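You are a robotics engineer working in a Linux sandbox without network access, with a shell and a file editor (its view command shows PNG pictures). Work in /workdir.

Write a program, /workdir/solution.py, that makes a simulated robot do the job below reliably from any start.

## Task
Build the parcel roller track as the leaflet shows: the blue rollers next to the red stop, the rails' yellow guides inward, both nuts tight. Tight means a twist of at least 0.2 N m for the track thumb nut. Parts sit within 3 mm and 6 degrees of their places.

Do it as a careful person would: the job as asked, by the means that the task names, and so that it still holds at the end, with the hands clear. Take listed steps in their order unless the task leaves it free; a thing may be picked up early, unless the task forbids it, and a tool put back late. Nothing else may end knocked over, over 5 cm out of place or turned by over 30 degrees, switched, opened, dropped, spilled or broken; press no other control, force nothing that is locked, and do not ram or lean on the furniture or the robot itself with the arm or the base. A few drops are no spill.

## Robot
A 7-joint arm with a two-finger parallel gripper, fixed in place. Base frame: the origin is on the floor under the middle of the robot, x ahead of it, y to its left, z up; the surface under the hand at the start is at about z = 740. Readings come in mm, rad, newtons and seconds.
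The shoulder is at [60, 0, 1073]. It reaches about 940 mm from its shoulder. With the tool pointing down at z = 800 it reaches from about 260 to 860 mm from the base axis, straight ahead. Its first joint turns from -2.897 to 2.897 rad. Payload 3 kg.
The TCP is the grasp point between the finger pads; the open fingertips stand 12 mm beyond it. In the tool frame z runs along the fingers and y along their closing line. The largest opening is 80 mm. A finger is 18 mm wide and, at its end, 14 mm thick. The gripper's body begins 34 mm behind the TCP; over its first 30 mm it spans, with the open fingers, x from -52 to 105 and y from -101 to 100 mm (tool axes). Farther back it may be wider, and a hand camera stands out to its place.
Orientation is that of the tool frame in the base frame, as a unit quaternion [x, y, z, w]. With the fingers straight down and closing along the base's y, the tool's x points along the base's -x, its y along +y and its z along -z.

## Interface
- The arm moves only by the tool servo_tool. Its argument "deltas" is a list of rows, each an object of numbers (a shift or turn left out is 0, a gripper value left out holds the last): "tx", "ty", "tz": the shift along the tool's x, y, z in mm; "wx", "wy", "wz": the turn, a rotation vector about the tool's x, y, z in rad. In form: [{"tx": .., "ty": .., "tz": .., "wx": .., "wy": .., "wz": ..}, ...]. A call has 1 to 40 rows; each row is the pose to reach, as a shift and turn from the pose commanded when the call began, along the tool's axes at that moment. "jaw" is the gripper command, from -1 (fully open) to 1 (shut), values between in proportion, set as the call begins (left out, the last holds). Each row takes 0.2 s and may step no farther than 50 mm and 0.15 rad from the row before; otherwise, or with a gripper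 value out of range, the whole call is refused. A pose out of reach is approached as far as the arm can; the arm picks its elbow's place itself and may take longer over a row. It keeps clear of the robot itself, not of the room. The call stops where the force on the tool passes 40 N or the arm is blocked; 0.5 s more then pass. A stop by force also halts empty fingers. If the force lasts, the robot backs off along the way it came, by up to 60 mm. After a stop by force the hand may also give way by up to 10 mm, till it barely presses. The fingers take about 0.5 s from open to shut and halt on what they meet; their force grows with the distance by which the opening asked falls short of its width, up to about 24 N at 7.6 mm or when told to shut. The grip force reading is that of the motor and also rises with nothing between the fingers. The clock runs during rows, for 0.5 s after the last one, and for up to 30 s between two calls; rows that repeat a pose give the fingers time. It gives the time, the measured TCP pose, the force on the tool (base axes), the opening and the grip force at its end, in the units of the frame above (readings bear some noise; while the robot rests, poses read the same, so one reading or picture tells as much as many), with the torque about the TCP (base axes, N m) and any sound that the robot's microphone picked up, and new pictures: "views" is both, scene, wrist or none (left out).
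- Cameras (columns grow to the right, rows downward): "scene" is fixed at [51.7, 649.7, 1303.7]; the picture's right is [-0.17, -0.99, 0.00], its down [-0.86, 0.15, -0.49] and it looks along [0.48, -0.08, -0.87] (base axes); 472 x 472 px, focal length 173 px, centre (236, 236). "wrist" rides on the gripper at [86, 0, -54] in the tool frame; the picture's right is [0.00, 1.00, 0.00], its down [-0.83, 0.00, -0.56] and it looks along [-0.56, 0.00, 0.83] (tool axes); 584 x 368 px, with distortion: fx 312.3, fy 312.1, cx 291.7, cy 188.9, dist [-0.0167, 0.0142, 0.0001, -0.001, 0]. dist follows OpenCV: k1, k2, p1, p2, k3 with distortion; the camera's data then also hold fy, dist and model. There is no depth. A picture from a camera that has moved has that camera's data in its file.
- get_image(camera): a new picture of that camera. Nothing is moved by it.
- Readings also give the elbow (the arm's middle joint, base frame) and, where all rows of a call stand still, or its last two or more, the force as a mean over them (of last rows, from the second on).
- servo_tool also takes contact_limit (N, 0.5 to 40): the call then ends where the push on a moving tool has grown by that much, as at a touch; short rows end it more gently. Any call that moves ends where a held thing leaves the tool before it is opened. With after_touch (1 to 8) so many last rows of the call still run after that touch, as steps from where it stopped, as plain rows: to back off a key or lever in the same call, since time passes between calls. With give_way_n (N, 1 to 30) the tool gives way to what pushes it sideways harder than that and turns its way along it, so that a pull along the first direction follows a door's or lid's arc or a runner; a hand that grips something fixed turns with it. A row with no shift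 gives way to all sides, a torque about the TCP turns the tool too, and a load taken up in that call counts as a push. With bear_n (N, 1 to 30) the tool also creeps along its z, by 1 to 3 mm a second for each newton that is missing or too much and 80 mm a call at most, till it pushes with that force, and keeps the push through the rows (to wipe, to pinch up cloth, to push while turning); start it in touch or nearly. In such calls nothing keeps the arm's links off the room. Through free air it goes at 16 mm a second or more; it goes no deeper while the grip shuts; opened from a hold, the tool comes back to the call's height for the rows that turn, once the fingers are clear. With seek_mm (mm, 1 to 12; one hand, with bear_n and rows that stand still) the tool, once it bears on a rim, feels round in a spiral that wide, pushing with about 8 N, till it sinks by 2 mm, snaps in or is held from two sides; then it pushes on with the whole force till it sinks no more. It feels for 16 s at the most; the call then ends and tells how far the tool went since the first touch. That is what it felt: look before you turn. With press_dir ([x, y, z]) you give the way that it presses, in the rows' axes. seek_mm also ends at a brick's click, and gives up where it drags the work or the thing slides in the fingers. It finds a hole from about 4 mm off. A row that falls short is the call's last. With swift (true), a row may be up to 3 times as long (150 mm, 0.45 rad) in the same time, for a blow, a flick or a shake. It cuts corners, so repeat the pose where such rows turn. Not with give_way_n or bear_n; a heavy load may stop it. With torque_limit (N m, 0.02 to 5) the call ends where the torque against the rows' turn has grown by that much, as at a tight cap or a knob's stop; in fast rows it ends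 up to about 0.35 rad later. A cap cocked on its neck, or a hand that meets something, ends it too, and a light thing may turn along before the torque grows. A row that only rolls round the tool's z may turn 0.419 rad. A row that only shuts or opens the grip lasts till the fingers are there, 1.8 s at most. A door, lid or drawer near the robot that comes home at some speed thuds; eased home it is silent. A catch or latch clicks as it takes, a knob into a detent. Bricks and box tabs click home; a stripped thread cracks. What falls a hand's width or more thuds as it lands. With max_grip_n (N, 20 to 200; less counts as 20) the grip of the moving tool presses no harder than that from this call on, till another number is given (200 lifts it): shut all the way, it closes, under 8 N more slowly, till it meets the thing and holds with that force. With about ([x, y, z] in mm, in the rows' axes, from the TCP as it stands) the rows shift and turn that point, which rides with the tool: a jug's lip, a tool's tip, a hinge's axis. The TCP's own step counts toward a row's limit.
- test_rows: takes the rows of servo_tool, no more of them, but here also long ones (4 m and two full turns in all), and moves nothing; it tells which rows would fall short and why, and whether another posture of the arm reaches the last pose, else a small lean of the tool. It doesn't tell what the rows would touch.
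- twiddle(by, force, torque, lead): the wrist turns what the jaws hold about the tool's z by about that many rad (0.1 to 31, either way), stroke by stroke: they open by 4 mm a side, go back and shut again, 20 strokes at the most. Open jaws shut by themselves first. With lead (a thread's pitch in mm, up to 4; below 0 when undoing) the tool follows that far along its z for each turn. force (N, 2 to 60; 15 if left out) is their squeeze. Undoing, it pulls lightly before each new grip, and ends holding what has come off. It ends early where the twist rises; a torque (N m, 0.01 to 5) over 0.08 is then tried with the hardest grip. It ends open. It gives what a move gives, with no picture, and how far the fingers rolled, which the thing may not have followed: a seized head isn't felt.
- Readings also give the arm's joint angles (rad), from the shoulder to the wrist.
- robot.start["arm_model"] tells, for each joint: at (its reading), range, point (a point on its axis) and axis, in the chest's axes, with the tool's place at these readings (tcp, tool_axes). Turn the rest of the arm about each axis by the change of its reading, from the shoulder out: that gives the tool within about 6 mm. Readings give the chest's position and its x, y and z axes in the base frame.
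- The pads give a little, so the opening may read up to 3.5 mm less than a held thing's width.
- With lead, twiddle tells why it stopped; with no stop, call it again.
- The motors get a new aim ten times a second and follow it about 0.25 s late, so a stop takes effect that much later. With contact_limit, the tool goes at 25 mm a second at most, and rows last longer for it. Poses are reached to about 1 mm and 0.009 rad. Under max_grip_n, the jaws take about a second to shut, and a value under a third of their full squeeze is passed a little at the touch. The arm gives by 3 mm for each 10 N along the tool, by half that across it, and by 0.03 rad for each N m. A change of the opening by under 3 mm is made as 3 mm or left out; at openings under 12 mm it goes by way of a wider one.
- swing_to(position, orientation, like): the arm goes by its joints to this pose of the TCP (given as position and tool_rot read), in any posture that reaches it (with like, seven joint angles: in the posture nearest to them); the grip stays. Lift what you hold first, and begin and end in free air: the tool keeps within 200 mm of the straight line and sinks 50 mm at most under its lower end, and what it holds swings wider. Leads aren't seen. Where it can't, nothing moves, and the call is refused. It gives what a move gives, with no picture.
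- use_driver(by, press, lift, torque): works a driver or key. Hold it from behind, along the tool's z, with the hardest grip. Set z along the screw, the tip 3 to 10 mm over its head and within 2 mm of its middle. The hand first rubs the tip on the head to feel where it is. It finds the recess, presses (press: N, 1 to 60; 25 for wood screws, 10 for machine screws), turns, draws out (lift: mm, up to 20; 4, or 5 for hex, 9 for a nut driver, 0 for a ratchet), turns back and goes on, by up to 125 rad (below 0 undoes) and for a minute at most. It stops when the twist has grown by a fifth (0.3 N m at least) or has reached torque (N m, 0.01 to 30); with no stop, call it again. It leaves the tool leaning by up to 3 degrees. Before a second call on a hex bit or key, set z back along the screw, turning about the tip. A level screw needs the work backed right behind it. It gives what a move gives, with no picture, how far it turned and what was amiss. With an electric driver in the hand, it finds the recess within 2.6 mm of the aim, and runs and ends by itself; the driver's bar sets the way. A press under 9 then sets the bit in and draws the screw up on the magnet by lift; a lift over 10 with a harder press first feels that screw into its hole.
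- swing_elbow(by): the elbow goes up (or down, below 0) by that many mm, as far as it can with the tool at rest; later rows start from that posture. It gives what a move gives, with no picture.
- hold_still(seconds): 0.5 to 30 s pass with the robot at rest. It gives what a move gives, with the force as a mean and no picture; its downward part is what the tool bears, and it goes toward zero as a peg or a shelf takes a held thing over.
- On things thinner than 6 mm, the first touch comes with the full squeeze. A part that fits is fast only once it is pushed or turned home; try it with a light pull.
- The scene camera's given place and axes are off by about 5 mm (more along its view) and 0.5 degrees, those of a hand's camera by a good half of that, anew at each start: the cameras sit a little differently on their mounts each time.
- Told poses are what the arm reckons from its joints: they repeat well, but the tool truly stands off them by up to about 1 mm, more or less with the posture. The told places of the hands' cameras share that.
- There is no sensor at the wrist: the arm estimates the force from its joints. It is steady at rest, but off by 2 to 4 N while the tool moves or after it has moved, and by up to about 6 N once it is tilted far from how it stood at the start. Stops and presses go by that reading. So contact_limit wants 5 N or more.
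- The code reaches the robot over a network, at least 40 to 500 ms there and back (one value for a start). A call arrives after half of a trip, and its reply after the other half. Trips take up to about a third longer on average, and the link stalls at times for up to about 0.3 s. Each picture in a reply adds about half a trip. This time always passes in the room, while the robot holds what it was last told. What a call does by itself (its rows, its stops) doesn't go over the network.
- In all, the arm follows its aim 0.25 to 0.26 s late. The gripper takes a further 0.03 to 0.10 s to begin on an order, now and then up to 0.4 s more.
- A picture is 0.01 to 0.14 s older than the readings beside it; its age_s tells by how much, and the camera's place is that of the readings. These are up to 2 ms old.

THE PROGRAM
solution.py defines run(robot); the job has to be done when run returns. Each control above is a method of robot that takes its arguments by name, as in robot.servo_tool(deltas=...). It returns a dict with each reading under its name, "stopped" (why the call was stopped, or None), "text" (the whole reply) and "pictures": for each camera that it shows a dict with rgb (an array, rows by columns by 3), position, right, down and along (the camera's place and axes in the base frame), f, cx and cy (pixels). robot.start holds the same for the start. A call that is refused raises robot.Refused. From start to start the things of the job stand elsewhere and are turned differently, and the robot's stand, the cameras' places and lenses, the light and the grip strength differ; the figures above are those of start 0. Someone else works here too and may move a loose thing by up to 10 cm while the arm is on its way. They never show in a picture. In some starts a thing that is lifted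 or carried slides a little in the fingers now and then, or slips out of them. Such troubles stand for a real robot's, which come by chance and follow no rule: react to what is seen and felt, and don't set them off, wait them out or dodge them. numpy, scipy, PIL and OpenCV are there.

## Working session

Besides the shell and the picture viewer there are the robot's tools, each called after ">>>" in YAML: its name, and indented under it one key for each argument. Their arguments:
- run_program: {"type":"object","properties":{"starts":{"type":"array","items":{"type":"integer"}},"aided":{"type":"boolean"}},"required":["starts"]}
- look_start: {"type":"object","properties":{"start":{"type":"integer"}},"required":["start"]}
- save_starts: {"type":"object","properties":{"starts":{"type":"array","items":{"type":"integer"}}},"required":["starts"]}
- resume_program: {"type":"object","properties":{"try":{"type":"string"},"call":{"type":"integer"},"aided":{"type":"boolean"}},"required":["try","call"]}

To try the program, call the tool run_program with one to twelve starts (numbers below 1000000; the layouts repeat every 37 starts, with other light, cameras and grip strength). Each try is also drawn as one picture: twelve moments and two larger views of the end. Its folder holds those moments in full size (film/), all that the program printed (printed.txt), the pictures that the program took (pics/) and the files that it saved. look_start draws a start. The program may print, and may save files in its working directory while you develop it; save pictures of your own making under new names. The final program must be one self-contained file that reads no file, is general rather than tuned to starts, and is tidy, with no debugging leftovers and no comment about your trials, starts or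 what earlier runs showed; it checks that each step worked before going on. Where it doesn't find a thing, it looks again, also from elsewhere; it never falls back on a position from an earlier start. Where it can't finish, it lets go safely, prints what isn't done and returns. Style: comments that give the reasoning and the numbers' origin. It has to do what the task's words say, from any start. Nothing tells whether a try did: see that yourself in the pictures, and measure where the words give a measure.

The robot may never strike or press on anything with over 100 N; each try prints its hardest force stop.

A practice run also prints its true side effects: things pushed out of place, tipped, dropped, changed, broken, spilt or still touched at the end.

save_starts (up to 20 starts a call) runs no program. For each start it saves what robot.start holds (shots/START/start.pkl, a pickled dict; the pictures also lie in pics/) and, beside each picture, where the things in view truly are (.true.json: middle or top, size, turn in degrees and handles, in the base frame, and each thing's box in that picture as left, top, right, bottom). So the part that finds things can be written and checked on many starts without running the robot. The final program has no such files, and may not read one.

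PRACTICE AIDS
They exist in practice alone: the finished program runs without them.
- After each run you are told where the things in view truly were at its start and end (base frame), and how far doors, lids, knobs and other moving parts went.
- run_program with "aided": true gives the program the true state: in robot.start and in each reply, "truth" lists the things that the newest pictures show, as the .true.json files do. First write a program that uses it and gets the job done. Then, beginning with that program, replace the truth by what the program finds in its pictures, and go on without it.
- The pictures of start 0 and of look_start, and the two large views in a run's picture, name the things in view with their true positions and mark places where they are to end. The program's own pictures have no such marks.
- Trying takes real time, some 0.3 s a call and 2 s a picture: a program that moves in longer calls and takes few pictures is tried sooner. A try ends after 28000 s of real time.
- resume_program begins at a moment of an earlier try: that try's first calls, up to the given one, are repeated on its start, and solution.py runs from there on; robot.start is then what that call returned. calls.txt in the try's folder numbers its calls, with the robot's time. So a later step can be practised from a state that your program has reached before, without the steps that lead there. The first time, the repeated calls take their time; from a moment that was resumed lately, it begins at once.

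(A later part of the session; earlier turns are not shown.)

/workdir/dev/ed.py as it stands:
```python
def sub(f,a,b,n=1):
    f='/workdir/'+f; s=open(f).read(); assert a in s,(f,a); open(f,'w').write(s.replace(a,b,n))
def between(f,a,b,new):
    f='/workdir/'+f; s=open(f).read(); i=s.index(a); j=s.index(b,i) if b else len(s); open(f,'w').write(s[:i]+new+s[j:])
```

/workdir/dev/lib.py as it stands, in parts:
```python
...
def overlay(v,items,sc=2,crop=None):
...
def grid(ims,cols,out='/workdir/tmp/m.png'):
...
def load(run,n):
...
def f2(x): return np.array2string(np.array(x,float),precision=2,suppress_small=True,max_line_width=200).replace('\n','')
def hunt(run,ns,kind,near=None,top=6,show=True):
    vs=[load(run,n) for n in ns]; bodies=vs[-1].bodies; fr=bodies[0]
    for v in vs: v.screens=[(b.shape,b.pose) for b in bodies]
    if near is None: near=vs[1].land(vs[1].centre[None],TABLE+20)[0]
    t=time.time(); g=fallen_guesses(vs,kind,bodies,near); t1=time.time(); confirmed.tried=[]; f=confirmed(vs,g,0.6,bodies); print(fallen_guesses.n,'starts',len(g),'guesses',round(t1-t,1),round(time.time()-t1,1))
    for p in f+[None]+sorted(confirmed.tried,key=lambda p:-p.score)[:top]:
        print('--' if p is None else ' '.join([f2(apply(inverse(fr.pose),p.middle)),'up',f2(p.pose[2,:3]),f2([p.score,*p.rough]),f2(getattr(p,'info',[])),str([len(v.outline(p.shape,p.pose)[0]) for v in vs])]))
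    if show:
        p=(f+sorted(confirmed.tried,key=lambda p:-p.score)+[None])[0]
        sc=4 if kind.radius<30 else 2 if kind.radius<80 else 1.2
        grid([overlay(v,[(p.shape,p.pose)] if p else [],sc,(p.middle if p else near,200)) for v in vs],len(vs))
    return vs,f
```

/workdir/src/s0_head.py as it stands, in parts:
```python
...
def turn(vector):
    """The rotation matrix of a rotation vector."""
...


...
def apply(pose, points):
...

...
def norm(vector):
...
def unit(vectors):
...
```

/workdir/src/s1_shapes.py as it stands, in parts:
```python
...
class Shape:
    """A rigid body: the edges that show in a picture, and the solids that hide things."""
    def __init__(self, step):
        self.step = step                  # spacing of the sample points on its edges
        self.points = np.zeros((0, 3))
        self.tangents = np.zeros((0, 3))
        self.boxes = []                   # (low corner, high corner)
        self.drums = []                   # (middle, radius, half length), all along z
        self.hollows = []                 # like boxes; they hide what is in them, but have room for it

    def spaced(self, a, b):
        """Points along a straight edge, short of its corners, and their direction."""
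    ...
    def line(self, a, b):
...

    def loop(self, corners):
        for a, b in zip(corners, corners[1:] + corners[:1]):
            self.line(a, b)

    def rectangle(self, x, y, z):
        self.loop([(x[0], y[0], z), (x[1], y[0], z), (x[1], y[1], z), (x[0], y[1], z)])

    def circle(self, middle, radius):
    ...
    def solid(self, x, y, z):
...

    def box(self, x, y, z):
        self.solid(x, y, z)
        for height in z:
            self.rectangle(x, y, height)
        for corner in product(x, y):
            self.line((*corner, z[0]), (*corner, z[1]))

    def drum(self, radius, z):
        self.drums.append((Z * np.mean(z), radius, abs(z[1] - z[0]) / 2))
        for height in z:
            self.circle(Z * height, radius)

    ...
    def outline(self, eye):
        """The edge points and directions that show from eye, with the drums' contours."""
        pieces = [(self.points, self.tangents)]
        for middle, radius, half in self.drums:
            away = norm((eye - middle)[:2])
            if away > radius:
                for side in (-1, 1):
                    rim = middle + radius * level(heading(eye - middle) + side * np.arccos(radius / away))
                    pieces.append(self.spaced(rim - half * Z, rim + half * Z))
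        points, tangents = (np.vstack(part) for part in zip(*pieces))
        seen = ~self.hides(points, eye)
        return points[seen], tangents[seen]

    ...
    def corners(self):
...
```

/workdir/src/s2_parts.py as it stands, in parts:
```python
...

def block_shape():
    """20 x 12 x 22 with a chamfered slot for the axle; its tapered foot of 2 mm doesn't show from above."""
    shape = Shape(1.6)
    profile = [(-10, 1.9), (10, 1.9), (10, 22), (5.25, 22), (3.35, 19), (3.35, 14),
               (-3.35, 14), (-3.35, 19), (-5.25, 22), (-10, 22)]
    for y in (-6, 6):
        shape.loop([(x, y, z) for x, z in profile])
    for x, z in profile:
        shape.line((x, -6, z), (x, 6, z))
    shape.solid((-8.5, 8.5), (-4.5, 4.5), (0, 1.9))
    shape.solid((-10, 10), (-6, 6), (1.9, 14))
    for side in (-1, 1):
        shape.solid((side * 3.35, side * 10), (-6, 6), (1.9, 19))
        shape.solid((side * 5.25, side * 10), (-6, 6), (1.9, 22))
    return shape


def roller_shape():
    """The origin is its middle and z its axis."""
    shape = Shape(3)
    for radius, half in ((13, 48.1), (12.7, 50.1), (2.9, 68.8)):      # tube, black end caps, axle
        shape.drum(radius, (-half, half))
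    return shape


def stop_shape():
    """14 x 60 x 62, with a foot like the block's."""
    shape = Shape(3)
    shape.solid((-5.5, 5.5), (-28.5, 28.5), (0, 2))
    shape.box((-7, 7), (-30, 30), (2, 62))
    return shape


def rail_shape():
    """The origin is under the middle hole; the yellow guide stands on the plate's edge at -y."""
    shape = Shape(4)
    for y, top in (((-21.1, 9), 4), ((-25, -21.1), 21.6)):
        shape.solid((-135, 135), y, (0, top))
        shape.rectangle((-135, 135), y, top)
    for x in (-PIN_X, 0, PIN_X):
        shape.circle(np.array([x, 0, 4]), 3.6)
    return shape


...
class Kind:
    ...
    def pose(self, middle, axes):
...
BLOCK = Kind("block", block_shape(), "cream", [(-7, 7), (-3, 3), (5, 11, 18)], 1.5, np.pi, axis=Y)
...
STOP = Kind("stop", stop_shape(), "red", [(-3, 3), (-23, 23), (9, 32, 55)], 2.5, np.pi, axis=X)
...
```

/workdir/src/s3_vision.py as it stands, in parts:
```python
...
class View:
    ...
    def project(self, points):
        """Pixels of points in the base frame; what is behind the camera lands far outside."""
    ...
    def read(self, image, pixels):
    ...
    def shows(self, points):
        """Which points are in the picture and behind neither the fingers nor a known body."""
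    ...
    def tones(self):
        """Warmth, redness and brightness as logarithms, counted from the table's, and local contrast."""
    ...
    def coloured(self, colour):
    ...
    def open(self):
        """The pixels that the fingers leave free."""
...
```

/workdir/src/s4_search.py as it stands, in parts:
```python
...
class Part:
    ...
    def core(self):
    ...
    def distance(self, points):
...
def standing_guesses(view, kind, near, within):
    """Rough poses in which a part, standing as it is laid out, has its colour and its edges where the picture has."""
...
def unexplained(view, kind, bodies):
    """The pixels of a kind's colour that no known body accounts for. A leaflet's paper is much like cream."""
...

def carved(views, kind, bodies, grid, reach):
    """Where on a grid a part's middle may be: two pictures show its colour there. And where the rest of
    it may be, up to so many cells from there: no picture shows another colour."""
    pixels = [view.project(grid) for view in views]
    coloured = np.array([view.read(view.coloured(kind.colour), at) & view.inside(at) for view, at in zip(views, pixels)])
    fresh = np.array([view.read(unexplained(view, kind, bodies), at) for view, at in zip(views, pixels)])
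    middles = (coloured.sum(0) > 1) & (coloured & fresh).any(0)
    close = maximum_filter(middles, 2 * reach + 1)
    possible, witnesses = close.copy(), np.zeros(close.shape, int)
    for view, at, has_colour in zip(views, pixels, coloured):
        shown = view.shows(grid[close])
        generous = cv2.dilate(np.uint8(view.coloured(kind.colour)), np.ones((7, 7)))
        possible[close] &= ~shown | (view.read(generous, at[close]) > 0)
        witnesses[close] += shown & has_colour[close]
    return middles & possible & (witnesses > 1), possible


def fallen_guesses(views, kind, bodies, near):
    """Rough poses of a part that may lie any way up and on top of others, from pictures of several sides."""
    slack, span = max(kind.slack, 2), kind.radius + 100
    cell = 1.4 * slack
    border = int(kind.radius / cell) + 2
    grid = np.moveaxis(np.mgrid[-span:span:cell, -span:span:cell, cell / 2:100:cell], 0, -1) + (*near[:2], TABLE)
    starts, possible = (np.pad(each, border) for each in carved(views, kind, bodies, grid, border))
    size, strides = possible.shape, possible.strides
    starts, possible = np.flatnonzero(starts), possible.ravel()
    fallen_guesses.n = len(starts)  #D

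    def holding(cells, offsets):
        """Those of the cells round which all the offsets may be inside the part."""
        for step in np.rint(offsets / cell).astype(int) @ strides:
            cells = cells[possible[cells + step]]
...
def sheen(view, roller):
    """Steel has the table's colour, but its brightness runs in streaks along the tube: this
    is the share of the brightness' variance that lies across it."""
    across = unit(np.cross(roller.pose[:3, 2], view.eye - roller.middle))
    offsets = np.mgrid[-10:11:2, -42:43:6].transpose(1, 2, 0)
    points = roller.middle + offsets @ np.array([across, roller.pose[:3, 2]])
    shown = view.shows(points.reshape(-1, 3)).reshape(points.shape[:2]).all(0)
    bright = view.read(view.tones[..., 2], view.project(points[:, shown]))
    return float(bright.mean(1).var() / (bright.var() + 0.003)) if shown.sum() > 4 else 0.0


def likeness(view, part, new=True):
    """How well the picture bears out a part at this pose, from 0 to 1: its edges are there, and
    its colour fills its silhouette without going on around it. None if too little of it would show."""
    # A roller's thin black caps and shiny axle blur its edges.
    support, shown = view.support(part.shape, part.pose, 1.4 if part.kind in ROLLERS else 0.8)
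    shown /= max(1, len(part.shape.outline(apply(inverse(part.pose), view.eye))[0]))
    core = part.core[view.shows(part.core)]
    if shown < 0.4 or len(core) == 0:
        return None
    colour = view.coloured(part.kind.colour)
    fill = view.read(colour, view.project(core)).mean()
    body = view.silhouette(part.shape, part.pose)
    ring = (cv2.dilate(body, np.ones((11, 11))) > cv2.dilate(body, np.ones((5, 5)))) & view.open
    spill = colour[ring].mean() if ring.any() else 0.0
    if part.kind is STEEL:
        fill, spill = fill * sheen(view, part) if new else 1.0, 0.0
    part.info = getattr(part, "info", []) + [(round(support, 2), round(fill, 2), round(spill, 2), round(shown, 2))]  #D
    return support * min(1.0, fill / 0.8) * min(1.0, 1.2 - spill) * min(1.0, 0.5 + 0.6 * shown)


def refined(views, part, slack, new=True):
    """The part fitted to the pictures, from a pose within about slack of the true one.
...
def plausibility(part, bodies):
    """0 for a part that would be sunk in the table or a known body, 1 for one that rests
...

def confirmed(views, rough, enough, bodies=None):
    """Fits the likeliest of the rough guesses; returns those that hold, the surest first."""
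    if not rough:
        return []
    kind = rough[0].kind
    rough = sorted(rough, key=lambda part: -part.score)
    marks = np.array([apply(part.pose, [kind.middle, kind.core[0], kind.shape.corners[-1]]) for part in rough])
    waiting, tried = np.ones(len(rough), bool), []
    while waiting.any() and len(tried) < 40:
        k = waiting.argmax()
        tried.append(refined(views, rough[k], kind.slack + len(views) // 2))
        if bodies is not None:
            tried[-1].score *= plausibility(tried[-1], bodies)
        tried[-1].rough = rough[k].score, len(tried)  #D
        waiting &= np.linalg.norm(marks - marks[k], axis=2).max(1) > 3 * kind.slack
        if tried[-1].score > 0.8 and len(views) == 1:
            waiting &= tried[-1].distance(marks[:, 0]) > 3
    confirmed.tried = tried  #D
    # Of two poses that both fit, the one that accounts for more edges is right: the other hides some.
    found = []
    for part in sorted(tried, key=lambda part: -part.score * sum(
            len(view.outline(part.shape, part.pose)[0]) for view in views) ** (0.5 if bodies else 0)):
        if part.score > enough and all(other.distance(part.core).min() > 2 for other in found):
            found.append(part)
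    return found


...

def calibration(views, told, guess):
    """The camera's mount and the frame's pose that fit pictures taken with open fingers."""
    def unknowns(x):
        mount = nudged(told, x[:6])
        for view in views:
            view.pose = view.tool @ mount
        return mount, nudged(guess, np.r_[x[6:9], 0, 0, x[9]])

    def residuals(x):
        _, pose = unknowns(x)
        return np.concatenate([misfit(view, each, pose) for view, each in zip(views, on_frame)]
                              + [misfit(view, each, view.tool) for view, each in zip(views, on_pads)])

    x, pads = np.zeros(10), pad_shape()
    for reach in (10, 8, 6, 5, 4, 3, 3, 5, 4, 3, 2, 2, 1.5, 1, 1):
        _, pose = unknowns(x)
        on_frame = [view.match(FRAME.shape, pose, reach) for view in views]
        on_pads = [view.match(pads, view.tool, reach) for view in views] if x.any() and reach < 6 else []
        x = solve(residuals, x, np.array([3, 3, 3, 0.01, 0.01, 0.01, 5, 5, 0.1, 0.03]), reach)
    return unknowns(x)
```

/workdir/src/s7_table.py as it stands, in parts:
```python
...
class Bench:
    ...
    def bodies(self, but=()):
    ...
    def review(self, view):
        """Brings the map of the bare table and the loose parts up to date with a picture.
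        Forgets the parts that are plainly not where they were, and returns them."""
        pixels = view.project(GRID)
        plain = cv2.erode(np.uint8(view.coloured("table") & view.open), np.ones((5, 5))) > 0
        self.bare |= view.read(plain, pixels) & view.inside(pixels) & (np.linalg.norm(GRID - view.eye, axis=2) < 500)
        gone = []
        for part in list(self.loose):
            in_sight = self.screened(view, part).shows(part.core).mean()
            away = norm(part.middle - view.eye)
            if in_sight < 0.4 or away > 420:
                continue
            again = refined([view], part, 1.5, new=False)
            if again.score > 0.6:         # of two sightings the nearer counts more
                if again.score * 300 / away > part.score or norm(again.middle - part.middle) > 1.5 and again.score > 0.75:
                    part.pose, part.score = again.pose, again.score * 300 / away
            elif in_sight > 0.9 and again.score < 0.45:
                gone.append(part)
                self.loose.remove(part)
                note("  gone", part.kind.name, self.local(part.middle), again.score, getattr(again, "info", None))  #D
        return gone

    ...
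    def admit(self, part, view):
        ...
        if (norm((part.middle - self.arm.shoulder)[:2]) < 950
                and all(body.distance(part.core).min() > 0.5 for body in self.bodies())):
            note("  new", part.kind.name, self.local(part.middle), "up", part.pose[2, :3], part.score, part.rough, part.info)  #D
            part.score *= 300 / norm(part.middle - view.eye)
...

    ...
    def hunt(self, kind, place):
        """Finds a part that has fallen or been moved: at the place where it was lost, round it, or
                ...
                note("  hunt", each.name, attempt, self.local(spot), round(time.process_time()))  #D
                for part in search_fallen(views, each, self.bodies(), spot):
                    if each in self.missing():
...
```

View /workdir/tmp/m.png

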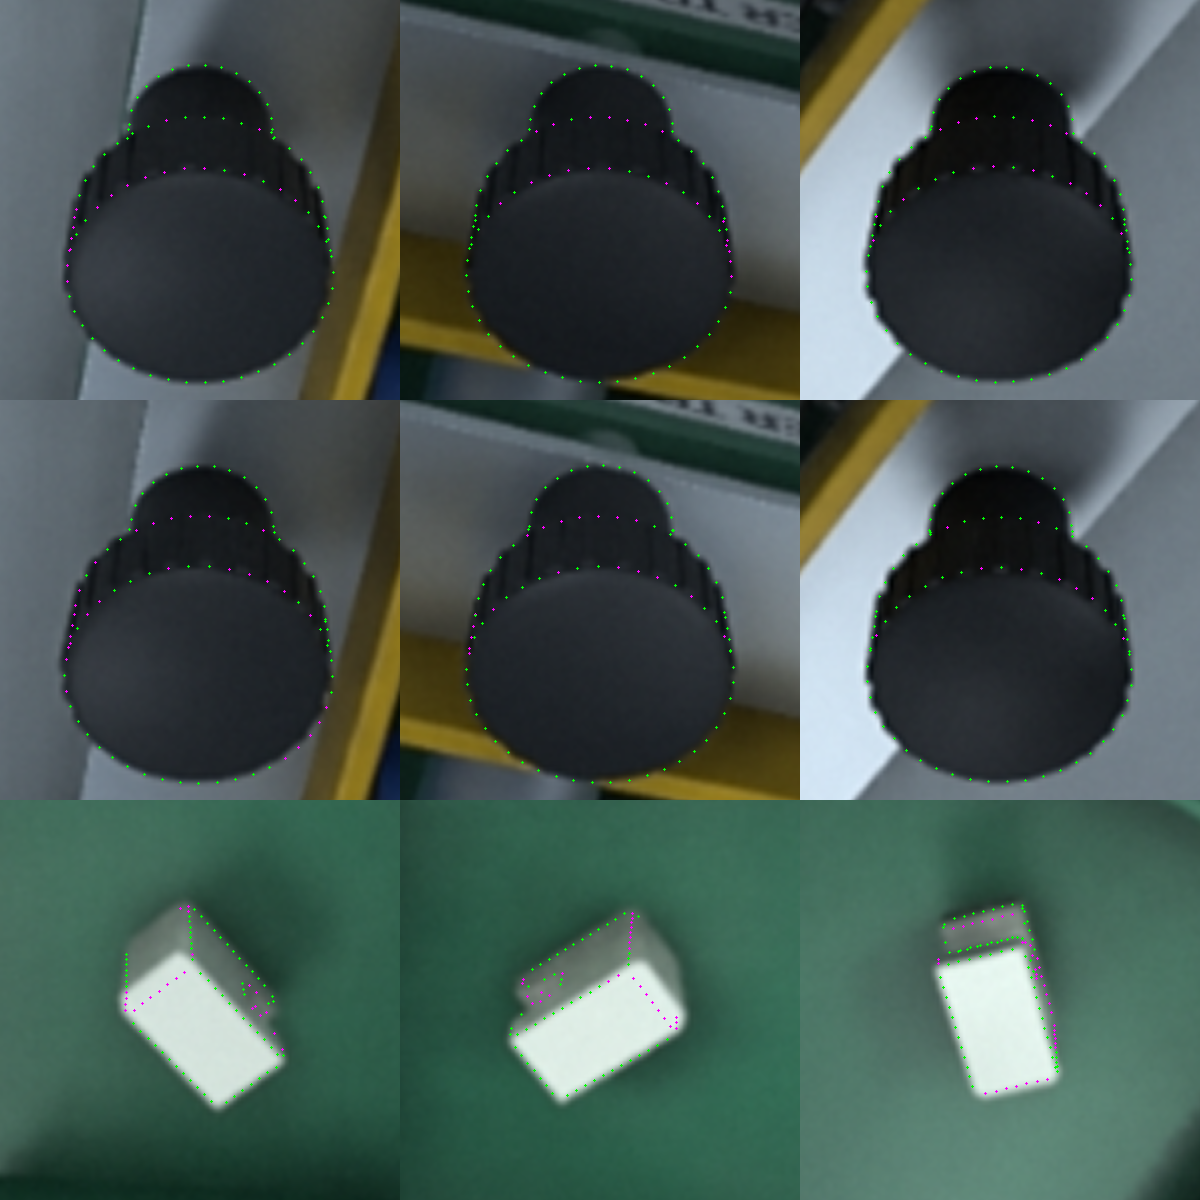

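```bash
cd /workdir; cat > /tmp/t.py <<'EOF'
exec(open('/workdir/dev/lib.py').read())
ims=[]
for n in (50,52,53,54,55,60,61,28):
    v=load('023_start0',n); fr=v.bodies[0]
    c={28:(79,-3,16),50:(79,-3,16)}.get(n,(244,-148,6) if n<57 else (247,-160,6))
    ims.append(overlay(v,[],5,(apply(fr.pose,c),160)))
grid(ims,4)
EOF
python /tmp/t.py
```

```text
(no output)
```

View /workdir/tmp/m.png

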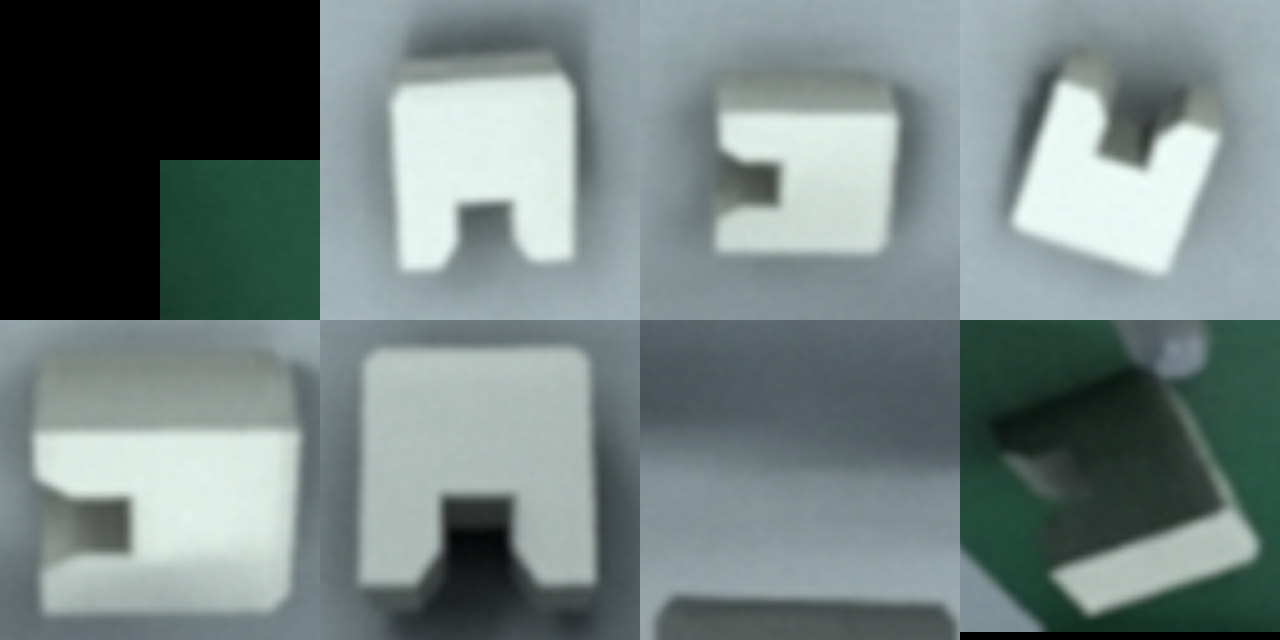

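```bash
cd /workdir; for s in 0 1 4 6; do ls -l --time-style=full-iso runs/023_start$s/p001.pkl runs/023_start$s/p020.pkl runs/023_start$s/p040.pkl runs/023_start$s/p060.pkl runs/023_start$s/p075.pkl runs/023_start$s/log.txt | awk '{printf "%s ", substr($7,1,8)}'; echo; done; du -sh runs; df -h . | tail -1; grep -l "stop" runs/01[5-7]*/log.txt; grep -n "DROP\|slipped" runs/01[5-7]*/log.txt | cut -c1-120
```

```text
11:42:20 11:14:59 11:17:03 11:19:32 11:24:43 11:27:46 
11:34:15 11:14:56 11:17:04 11:19:51 11:22:26 11:24:13 
11:35:51 11:14:58 11:17:26 11:20:22 11:22:49 11:24:57 
11:58:17 11:15:00 11:17:22 11:20:16 11:22:44 11:24:50 
1.4G	runs
/dev/vda        252G  3.0G   79G   4% /grep: runs/01[5-7]*/log.txt: No such file or directory
grep: runs/01[5-7]*/log.txt: No such file or directory
```

```bash
cd /workdir; ls runs | tr '\n' ' '; grep -h "slip\|DROP\|stop" runs/01[5-7]*/printed.txt | grep -i "slip\|DROP" | cut -c1-120 | head; grep -il "red stop.*slip\|DROP stop" runs/*/printed.txt; ls tmp | head -50 | tr '\n' ' '
```

```text
002_start1 004_start0 005_start0 006_start0 007_start0 008_start1 009_start0 009_start10 009_start5 009_start7 010_start0 011_start0 012_start1 012_start11 012_start16 012_start21 012_start29 012_start3 013_start0 014_start0 015_start0 016_start0 017_start1 017_start2 017_start3 017_start4 018_start2 018_start3 019_start2 019_start3 020_start3 021_start3 022_start3 023_start0 023_start1 023_start4 023_start6   DROP block [518.00 284.76 824.73] [318.47 -92.19 84.47]
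  DROP block [468.29 547.84 791.83] [100.09 64.69 51.95]
  DROP block [407.29 413.93 825.73] [191.69 -53.72 86.08]
  DROP stop [500.52 366.96 845.70] [280.18 2.30 105.76]
  DROP rail [192.52 416.94 837.82] [78.49 -236.22 98.25]
  DROP stop [483.50 469.20 846.80] [167.11 -36.24 106.58]
runs/017_start1/printed.txt
runs/017_start2/printed.txt
a.py cal.py cal2.pkl corr0.npy det.py det_block.png det_blue.png det_frame.png det_nut.png det_rail.png det_steel.png det_stop.png lay.py m.png m2.png mock mont.py mounts.pkl q.py recal.py s2.png sheet.py sheet2.py sheet_scene_0.png sheet_scene_12.png sheet_wrist_0.png sheet_wrist_12.png sol_019.py t1.py t2.py t3.py t4.py t5.py t6.py t7.py t8.py 
```

```bash
cd /workdir; grep -A4 "DROP stop" runs/017_start[12]/printed.txt | cut -c1-170; ls runs/017_start1/*.pkl | tail -12 | xargs -n1 basename | tr '\n' ' '; ls runs/017_start2/*.pkl | tail -12 | xargs -n1 basename | tr '\n' ' '
```

```text
runs/017_start1/printed.txt:  DROP stop [500.52 366.96 845.70] [280.18 2.30 105.76]
runs/017_start1/printed.txt-  [p75]
runs/017_start1/printed.txt-  new stop [513.21 345.63 772.00] 39.72 up [0.00 0.00 1.00] (1.00 1.00 0.00 1.00)
runs/017_start1/printed.txt-  [p76]
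runs/017_start1/printed.txt-  plan cost 1.12 [513.21 345.63 772.00] width 14 lean 0.00 yaws (-88 -23) room 50.00
--
runs/017_start2/printed.txt:  DROP stop [483.50 469.20 846.80] [167.11 -36.24 106.58]
runs/017_start2/printed.txt-  [p90]
runs/017_start2/printed.txt-  new stop [486.54 428.46 747.00] 95.44 up [-1.00 0.00 0.00] (0.75 1.00 0.24 1.00)
runs/017_start2/printed.txt-  [p91]
runs/017_start2/printed.txt-NOT DONE red stop
p084.pkl p085.pkl p086.pkl p087.pkl p088.pkl p089.pkl p090.pkl p091.pkl p092.pkl p093.pkl p094.pkl p095.pkl p094.pkl p095.pkl p096.pkl p097.pkl p098.pkl p099.pkl p100.pkl p101.pkl p102.pkl p103.pkl p104.pkl p105.pkl 
```

```bash
cd /workdir; cat > /tmp/e3.py <<'EOF'
exec(open('dev/ed.py').read())
f='src/s1_shapes.py'
sub(f,'''        self.boxes = []  ''','''        self.bends = []                   # (points, tangents, the normals of the faces on either side)
        self.boxes = []  ''')
between(f,'    def box(self, x, y, z):','    def drum(self','''    def foot(self, x, y):
        """The lowest 2 mm of a part with these half sizes, tapering by 1.5 mm on all sides. The taper
        is as bright as the side above it, so the bend between them shows only as a contour."""
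        self.solid((1.5 - x, x - 1.5), (1.5 - y, y - 1.5), (0, 2))
        self.rectangle((1.5 - x, x - 1.5), (1.5 - y, y - 1.5), 0)
        signs = np.array([(1, 1, 0), (-1, 1, 0), (-1, -1, 0), (1, -1, 0)])
        for sign, following in zip(signs, np.roll(signs, 1, axis=0)):
            corner, side = sign * (x, y, 0) + 2 * Z, (sign + following) / 2
            self.line(corner, corner - 1.5 * sign - 2 * Z)
            self.bends.append((*self.spaced(corner, following * (x, y, 0) + 2 * Z), side, 2 * side - 1.5 * Z))

''')
sub(f,'''        pieces = [(self.points, self.tangents)]
''','''        pieces = [(self.points, self.tangents)]
        pieces += [(points, tangents) for points, tangents, a, b in self.bends
                   if ((eye - points[0]) @ a) * ((eye - points[0]) @ b) < 0]
''')
sub(f,'''    def loop(self, corners):
        for a, b in zip(corners, corners[1:] + corners[:1]):
            self.line(a, b)

    def rectangle(self, x, y, z):
        self.loop([(x[0], y[0], z), (x[1], y[0], z), (x[1], y[1], z), (x[0], y[1], z)])
''','''    def path(self, corners):
        for a, b in zip(corners, corners[1:]):
            self.line(a, b)

    def rectangle(self, x, y, z):
        self.path([(x[i], y[k], z) for i, k in ((0, 0), (1, 0), (1, 1), (0, 1), (0, 0))])
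''')
f='src/s2_parts.py'
between(f,'def block_shape():','def roller_shape','''def block_shape():
    """20 x 12 x 22 with a chamfered slot for the axle."""
    shape = Shape(1.6)
    shape.foot(10, 6)
    shape.solid((-10, 10), (-6, 6), (2, 14))
    profile = [(10, 2), (10, 22), (5.25, 22), (3.35, 19), (3.35, 14)]
    profile += [(-x, z) for x, z in reversed(profile)]
    for x, z in profile[1:-1]:
        shape.line((x, -6, z), (x, 6, z))
    for side in (-1, 1):
        shape.path([(x, side * 6, z) for x, z in profile])
        shape.solid((side * 3.35, side * 10), (-6, 6), (2, 19))
        shape.solid((side * 5.25, side * 10), (-6, 6), (2, 22))
    return shape


''')
between(f,'def stop_shape():','def rail_shape','''def stop_shape():
    shape = Shape(2)
    shape.foot(7, 30)
    shape.solid((-7, 7), (-30, 30), (2, 62))
    shape.rectangle((-7, 7), (-30, 30), 62)
    for x, y in product((-7, 7), (-30, 30)):
        shape.line((x, y, 2), (x, y, 62))
    return shape


''')
EOF
python /tmp/e3.py; grep -n "\.loop\|\.box(" src/*; cat > /tmp/t.py <<'EOF'
exec(open('/workdir/dev/lib.py').read())
vs=[load('017_start2',n) for n in (90,91)]
bodies=[b for b in vs[0].bodies if b.kind is not STOP]
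st=[b for b in vs[1].bodies if b.kind is STOP][0]
ims=[]
for v in vs: v.screens=[(b.shape,b.pose) for b in bodies]; print(norm(v.eye-st.middle))
out=[]
for k in range(4):
    p=Part(STOP,STOP.pose(st.middle,st.pose[:3,:3]@turn(X*k*np.pi/2)))
    p=refined(vs,refined(vs,p,2),1.0); out.append(p); print(k,f2(p.middle),f2(p.score),p.info)
p=max(out,key=lambda p:p.score)
grid([overlay(v,it,sc,(p.middle,320)) for v,sc in zip(vs,(5,3)) for it in ([],[(p.shape,p.pose)])],2)
EOF
python /tmp/t.py
```

```text
234.59652879568353
230.56532566114097
0 [486.87 427.45 746.21] 0.49 [(0.53, np.float64(1.0), np.float64(0.23), 1.0), (0.48, np.float64(1.0), np.float64(0.24), 1.0)]
1 [487.48 428.15 744.34] 0.37 [(0.34, np.float64(1.0), np.float64(0.24), 1.0), (0.43, np.float64(1.0), np.float64(0.25), 1.0)]
2 [486.9  427.25 746.13] 0.57 [(0.69, np.float64(1.0), np.float64(0.24), 1.0), (0.5, np.float64(1.0), np.float64(0.25), 1.0)]
3 [486.52 428.86 744.72] 0.3 [(0.41, np.float64(1.0), np.float64(0.24), 1.0), (0.22, np.float64(1.0), np.float64(0.24), 1.0)]
```

View /workdir/tmp/m.png

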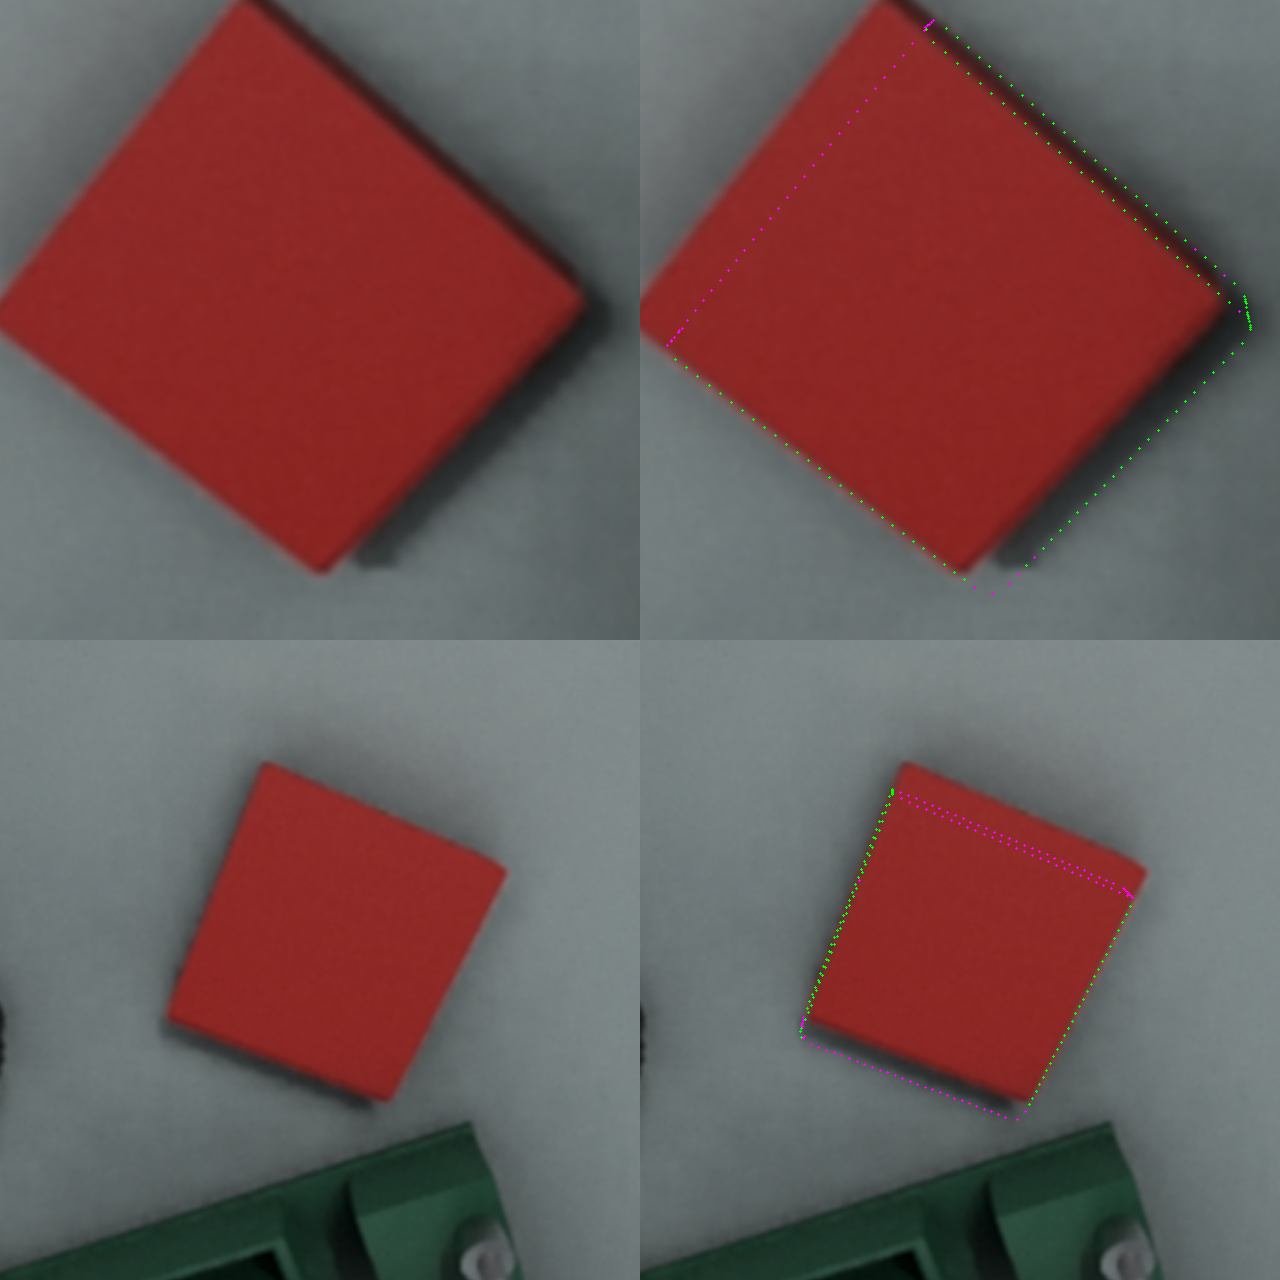

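```bash
cd /workdir; cat > /tmp/e4.py <<'EOF'
exec(open('dev/ed.py').read())
f='src/s4_search.py'
between(f,'def confirmed(views','def calibration','''def fitted(views, rough):
    """Fits the likeliest of the rough guesses, passing over those close to one already tried."""
    if not rough:
        return []
    kind = rough[0].kind
    rough = sorted(rough, key=lambda part: -part.score)
    marks = np.array([apply(part.pose, [kind.middle, kind.core[0], kind.shape.corners[-1]]) for part in rough])
    waiting, tried = np.ones(len(rough), bool), []
    while waiting.any() and len(tried) < 40:
        k = waiting.argmax()
        tried.append(refined(views, rough[k], kind.slack + len(views) // 2))
        waiting &= np.linalg.norm(marks - marks[k], axis=2).max(1) > 3 * kind.slack
        if tried[-1].score > 0.8 and len(views) == 1:
            waiting &= tried[-1].distance(marks[:, 0]) > 3
    return tried


def distinct(ranked, enough):
    """Those that score enough and don't overlap one ranked before them."""
    found = []
    for part in ranked:
        if part.score > enough and all(other.distance(part.core).min() > 2 for other in found):
            found.append(part)
    return found


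def polished(views, part, new=True):
    """Edges that run close together catch each other's points, so the fit is
    begun anew from all round, and with the part laid flat on its nearest face."""
    kind, up = part.kind, part.pose[2, :3]
    face = np.where(np.abs(up) == np.abs(up).max(), np.sign(up), 0)
    if not kind.shape.boxes and face[2] == 0:
        face = unit(up * (1, 1, 0))
    flat = part.pose[:3, :3] @ turn(np.cross(face, up)) if len(views) > 1 else part.pose[:3, :3]
    starts = [kind.pose(part.middle + side * kind.slack * way, axes)
              for way, axes in zip((X, Y, Z)[:1 + len(views)], (part.pose[:3, :3], flat, flat)) for side in (-1, 1)]
    return max([part] + [refined(views, Part(kind, start), 1.5, new) for start in starts], key=lambda each: each.score)


def search(view, kind, near=None, within=0, enough=0.68):
    """The parts of a kind that the picture shows standing as they are laid out, the surest first."""
    tried = fitted([view], standing_guesses(view, kind, near, within))
    return distinct(sorted(tried, key=lambda part: -part.score), enough)


def search_fallen(views, kind, bodies, near, doubt):
    """Those that pictures from several sides show round a place, in any pose."""
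    def ranked(parts):
        """Of two poses that both fit, the one that accounts for more edges is right: the other hides some."""
        for part in parts:
            part.score *= plausibility(part, bodies)
        return sorted(parts, key=lambda part: -part.score * np.sqrt(
            sum(len(view.outline(part.shape, part.pose)[0]) for view in views)))

    tried = ranked(fitted(views, fallen_guesses(views, kind, bodies, near, doubt)))
    best = [refined(views, part, 1) for part in tried[:4] + distinct(tried, 0.45)[1:4] if part.score > 0.4]
    search_fallen.tried = tried = ranked([polished(views, part) for part in best])
    return distinct(tried, 0.6)


''')
sub(f,'def carved(views, kind, bodies, grid, reach):','def carved(views, kind, bodies, grid, reach, doubt):')
sub(f,'''it may be, up to so many cells from there: no picture shows another colour."""''','''it may be, up to so many cells from there: no picture, or with doubt one at most, shows another colour."""''')
between(f,'    possible, witnesses = close.copy()','def fallen_guesses','''    against, witnesses = np.zeros((2, *close.shape), int)
    for view, at, has_colour in zip(views, pixels, coloured):
        shown = view.shows(grid[close])
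        generous = cv2.dilate(np.uint8(view.coloured(kind.colour)), np.ones((7, 7)))
        against[close] += shown & (view.read(generous, at[close]) == 0)
        witnesses[close] += shown & has_colour[close]
    possible = close & (against <= doubt)
    return middles & possible & (witnesses > 1), possible


''')
sub(f,'def fallen_guesses(views, kind, bodies, near):','def fallen_guesses(views, kind, bodies, near, doubt):')
sub(f,'carved(views, kind, bodies, grid, border))','carved(views, kind, bodies, grid, border, doubt))')
sub(f,'''    if part.kind is STEEL:
        fill, spill = fill * sheen(view, part) if new else 1.0, 0.0
''','''    if part.kind is STEEL:
        fill, spill = fill * sheen(view, part) if new else 1.0, 0.0
    elif not new:                         # a face in the shade may take on the frame's green
        fill += 0.35
''')
sub(f,'''    bright = view.read(view.tones[..., 2], view.project(points[:, shown]))
    return float(bright.mean(1).var() / (bright.var() + 0.003)) if shown.sum() > 4 else 0.0''','''    if shown.sum() < 5:
        return 0.0
    bright = view.read(view.tones[..., 2], view.project(points[:, shown]))
    return float(bright.mean(1).var() / (bright.var() + 0.003))''')
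f='src/s7_table.py'
sub(f,'''            again = refined([view], part, 1.5, new=False)
''','''            again = refined([view], part, 1.5, new=False)
            if again.score < 0.7:
                again = polished([view], again, new=False)
''')
sub(f,'part.score, part.rough, part.info)','part.score, part.info)')
sub(f,'search_fallen(views, each, self.bodies(), spot):','search_fallen(views, each, self.bodies(), spot, doubt=attempt == 1):')
sub('dev/lib.py',"g=fallen_guesses(vs,kind,bodies,near); t1=time.time(); confirmed.tried=[]; f=confirmed(vs,g,0.6,bodies); print(fallen_guesses.n,'starts',len(g),'guesses',round(t1-t,1),round(time.time()-t1,1))","f=search_fallen(vs,kind,bodies,near,doubt); print(fallen_guesses.n,'starts',round(time.time()-t,1),'s')")
s=open('dev/lib.py').read().replace('confirmed.tried','search_fallen.tried').replace(',*p.rough','').replace('top=6,show=True','top=6,show=True,doubt=0').replace("f2(getattr(p,'info',[]))","f2(np.array(getattr(p,'info',[[0]]))[:,0])"); open('dev/lib.py','w').write(s)
EOF
python /tmp/e4.py; cat > /tmp/t.py <<'EOF'
exec(open('/workdir/dev/lib.py').read())
hunt('023_start0',(85,86,87),BLUE,top=3); a=cv2.imread('tmp/m.png')
hunt('023_start0',(52,53,54),BLOCK,top=3); b=cv2.imread('tmp/m.png')
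hunt('023_start0',(29,30,31),BLOCK,top=4); c=cv2.imread('tmp/m.png')
hunt('023_start0',(29,30,31),BLOCK,top=2,doubt=1)
hunt('023_start0',(39,40,41),BLOCK,top=4)
grid([a,b,c],1)
for n in (84,88):
    v=load('023_start0',n); p=[b for b in v.bodies if b.kind is BLUE][-1]; v.screens=[(b.shape,b.pose) for b in v.bodies if b is not p]
    q=refined([v],p,1.5,False); r=polished([v],q,False); print(f2(q.score),f2(r.score),f2(r.middle-p.middle))
EOF
python /tmp/t.py
```

```text
1166 starts 4.4 s
[-253.59   63.02   19.04] up [0. 1. 0.] [0.69] [0.79 0.77 0.88] [163, 167, 156]
--
[-253.59   63.02   19.04] up [0. 1. 0.] [0.69] [0.79 0.77 0.88] [163, 167, 156]
[-253.59   63.02   19.04] up [0. 1. 0.] [0.69] [0.79 0.77 0.88] [163, 167, 156]
[-253.56   63.02   19.03] up [0.01 1.   0.  ] [0.69] [0.78 0.77 0.87] [164, 167, 156]
5181 starts 68.9 s
[ 244.02 -147.94    6.21] up [ 0.01  1.   -0.02] [0.85] [0.83 0.78 0.94] [108, 115, 130]
--
[ 244.02 -147.94    6.21] up [ 0.01  1.   -0.02] [0.85] [0.83 0.78 0.94] [108, 115, 130]
[ 244.02 -147.94    6.2 ] up [ 0.01  1.   -0.02] [0.85] [0.83 0.78 0.94] [108, 115, 130]
[ 244.02 -147.94    6.21] up [ 0.01  1.   -0.02] [0.85] [0.83 0.78 0.94] [108, 115, 130]
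793 starts 8.8 s
[79.45 -2.94 16.77] up [ 1.    0.   -0.02] [0.83] [0.85 0.93 0.72] [89, 89, 105]
--
[79.45 -2.94 16.77] up [ 1.    0.   -0.02] [0.83] [0.85 0.93 0.72] [89, 89, 105]
[79.45 -2.94 16.77] up [ 1.    0.   -0.02] [0.83] [0.85 0.93 0.71] [89, 89, 105]
[79.45 -2.94 16.78] up [-1.   -0.   -0.02] [0.83] [0.85 0.93 0.71] [89, 89, 105]
[79.45 -2.94 16.78] up [-1.   -0.   -0.02] [0.83] [0.85 0.93 0.7 ] [89, 89, 105]
895 starts 15.0 s
[79.45 -2.94 16.77] up [-1.   -0.   -0.02] [0.83] [0.85 0.93 0.71] [89, 89, 105]
--
[79.45 -2.94 16.77] up [-1.   -0.   -0.02] [0.83] [0.85 0.93 0.71] [89, 89, 105]
[79.45 -2.94 16.78] up [-1.   -0.   -0.02] [0.83] [0.85 0.93 0.71] [89, 89, 105]
960 starts 11.7 s
[79.47 -2.89 16.25] up [ 1.    0.   -0.02] [0.8] [0.79 0.91 0.7 ] [89, 89, 105]
--
[79.47 -2.89 16.25] up [ 1.    0.   -0.02] [0.8] [0.79 0.91 0.7 ] [89, 89, 105]
[79.47 -2.89 16.25] up [-1.   -0.   -0.02] [0.8] [0.79 0.91 0.69] [89, 89, 105]
[79.47 -2.89 16.25] up [-1.   -0.   -0.02] [0.8] [0.78 0.91 0.7 ] [89, 89, 105]
[79.47 -2.89 16.25] up [-1.   -0.   -0.02] [0.79] [0.79 0.9  0.68] [89, 89, 105]
0.51 0.84 [-2.32 -1.74  0.  ]
0.57 0.62 [-1.12 -0.44  0.  ]
```

```bash
cd /workdir; cat > /tmp/t.py <<'EOF'
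exec(open('/workdir/dev/lib.py').read())
ims=[]
for n in (52,53,54):
    v=load('023_start0',n); im=v.rgb[:,:,::-1].astype('u1').copy(); m=im.copy(); m[v.coloured('cream')]=(255,0,0); m[unexplained(v,BLOCK,v.bodies)]=(0,0,255); ims+= [cv2.resize(np.vstack([im,m]),None,fx=0.7,fy=0.7)]
grid(ims,3)
EOF
python /tmp/t.py
```

```text
(no output)
```

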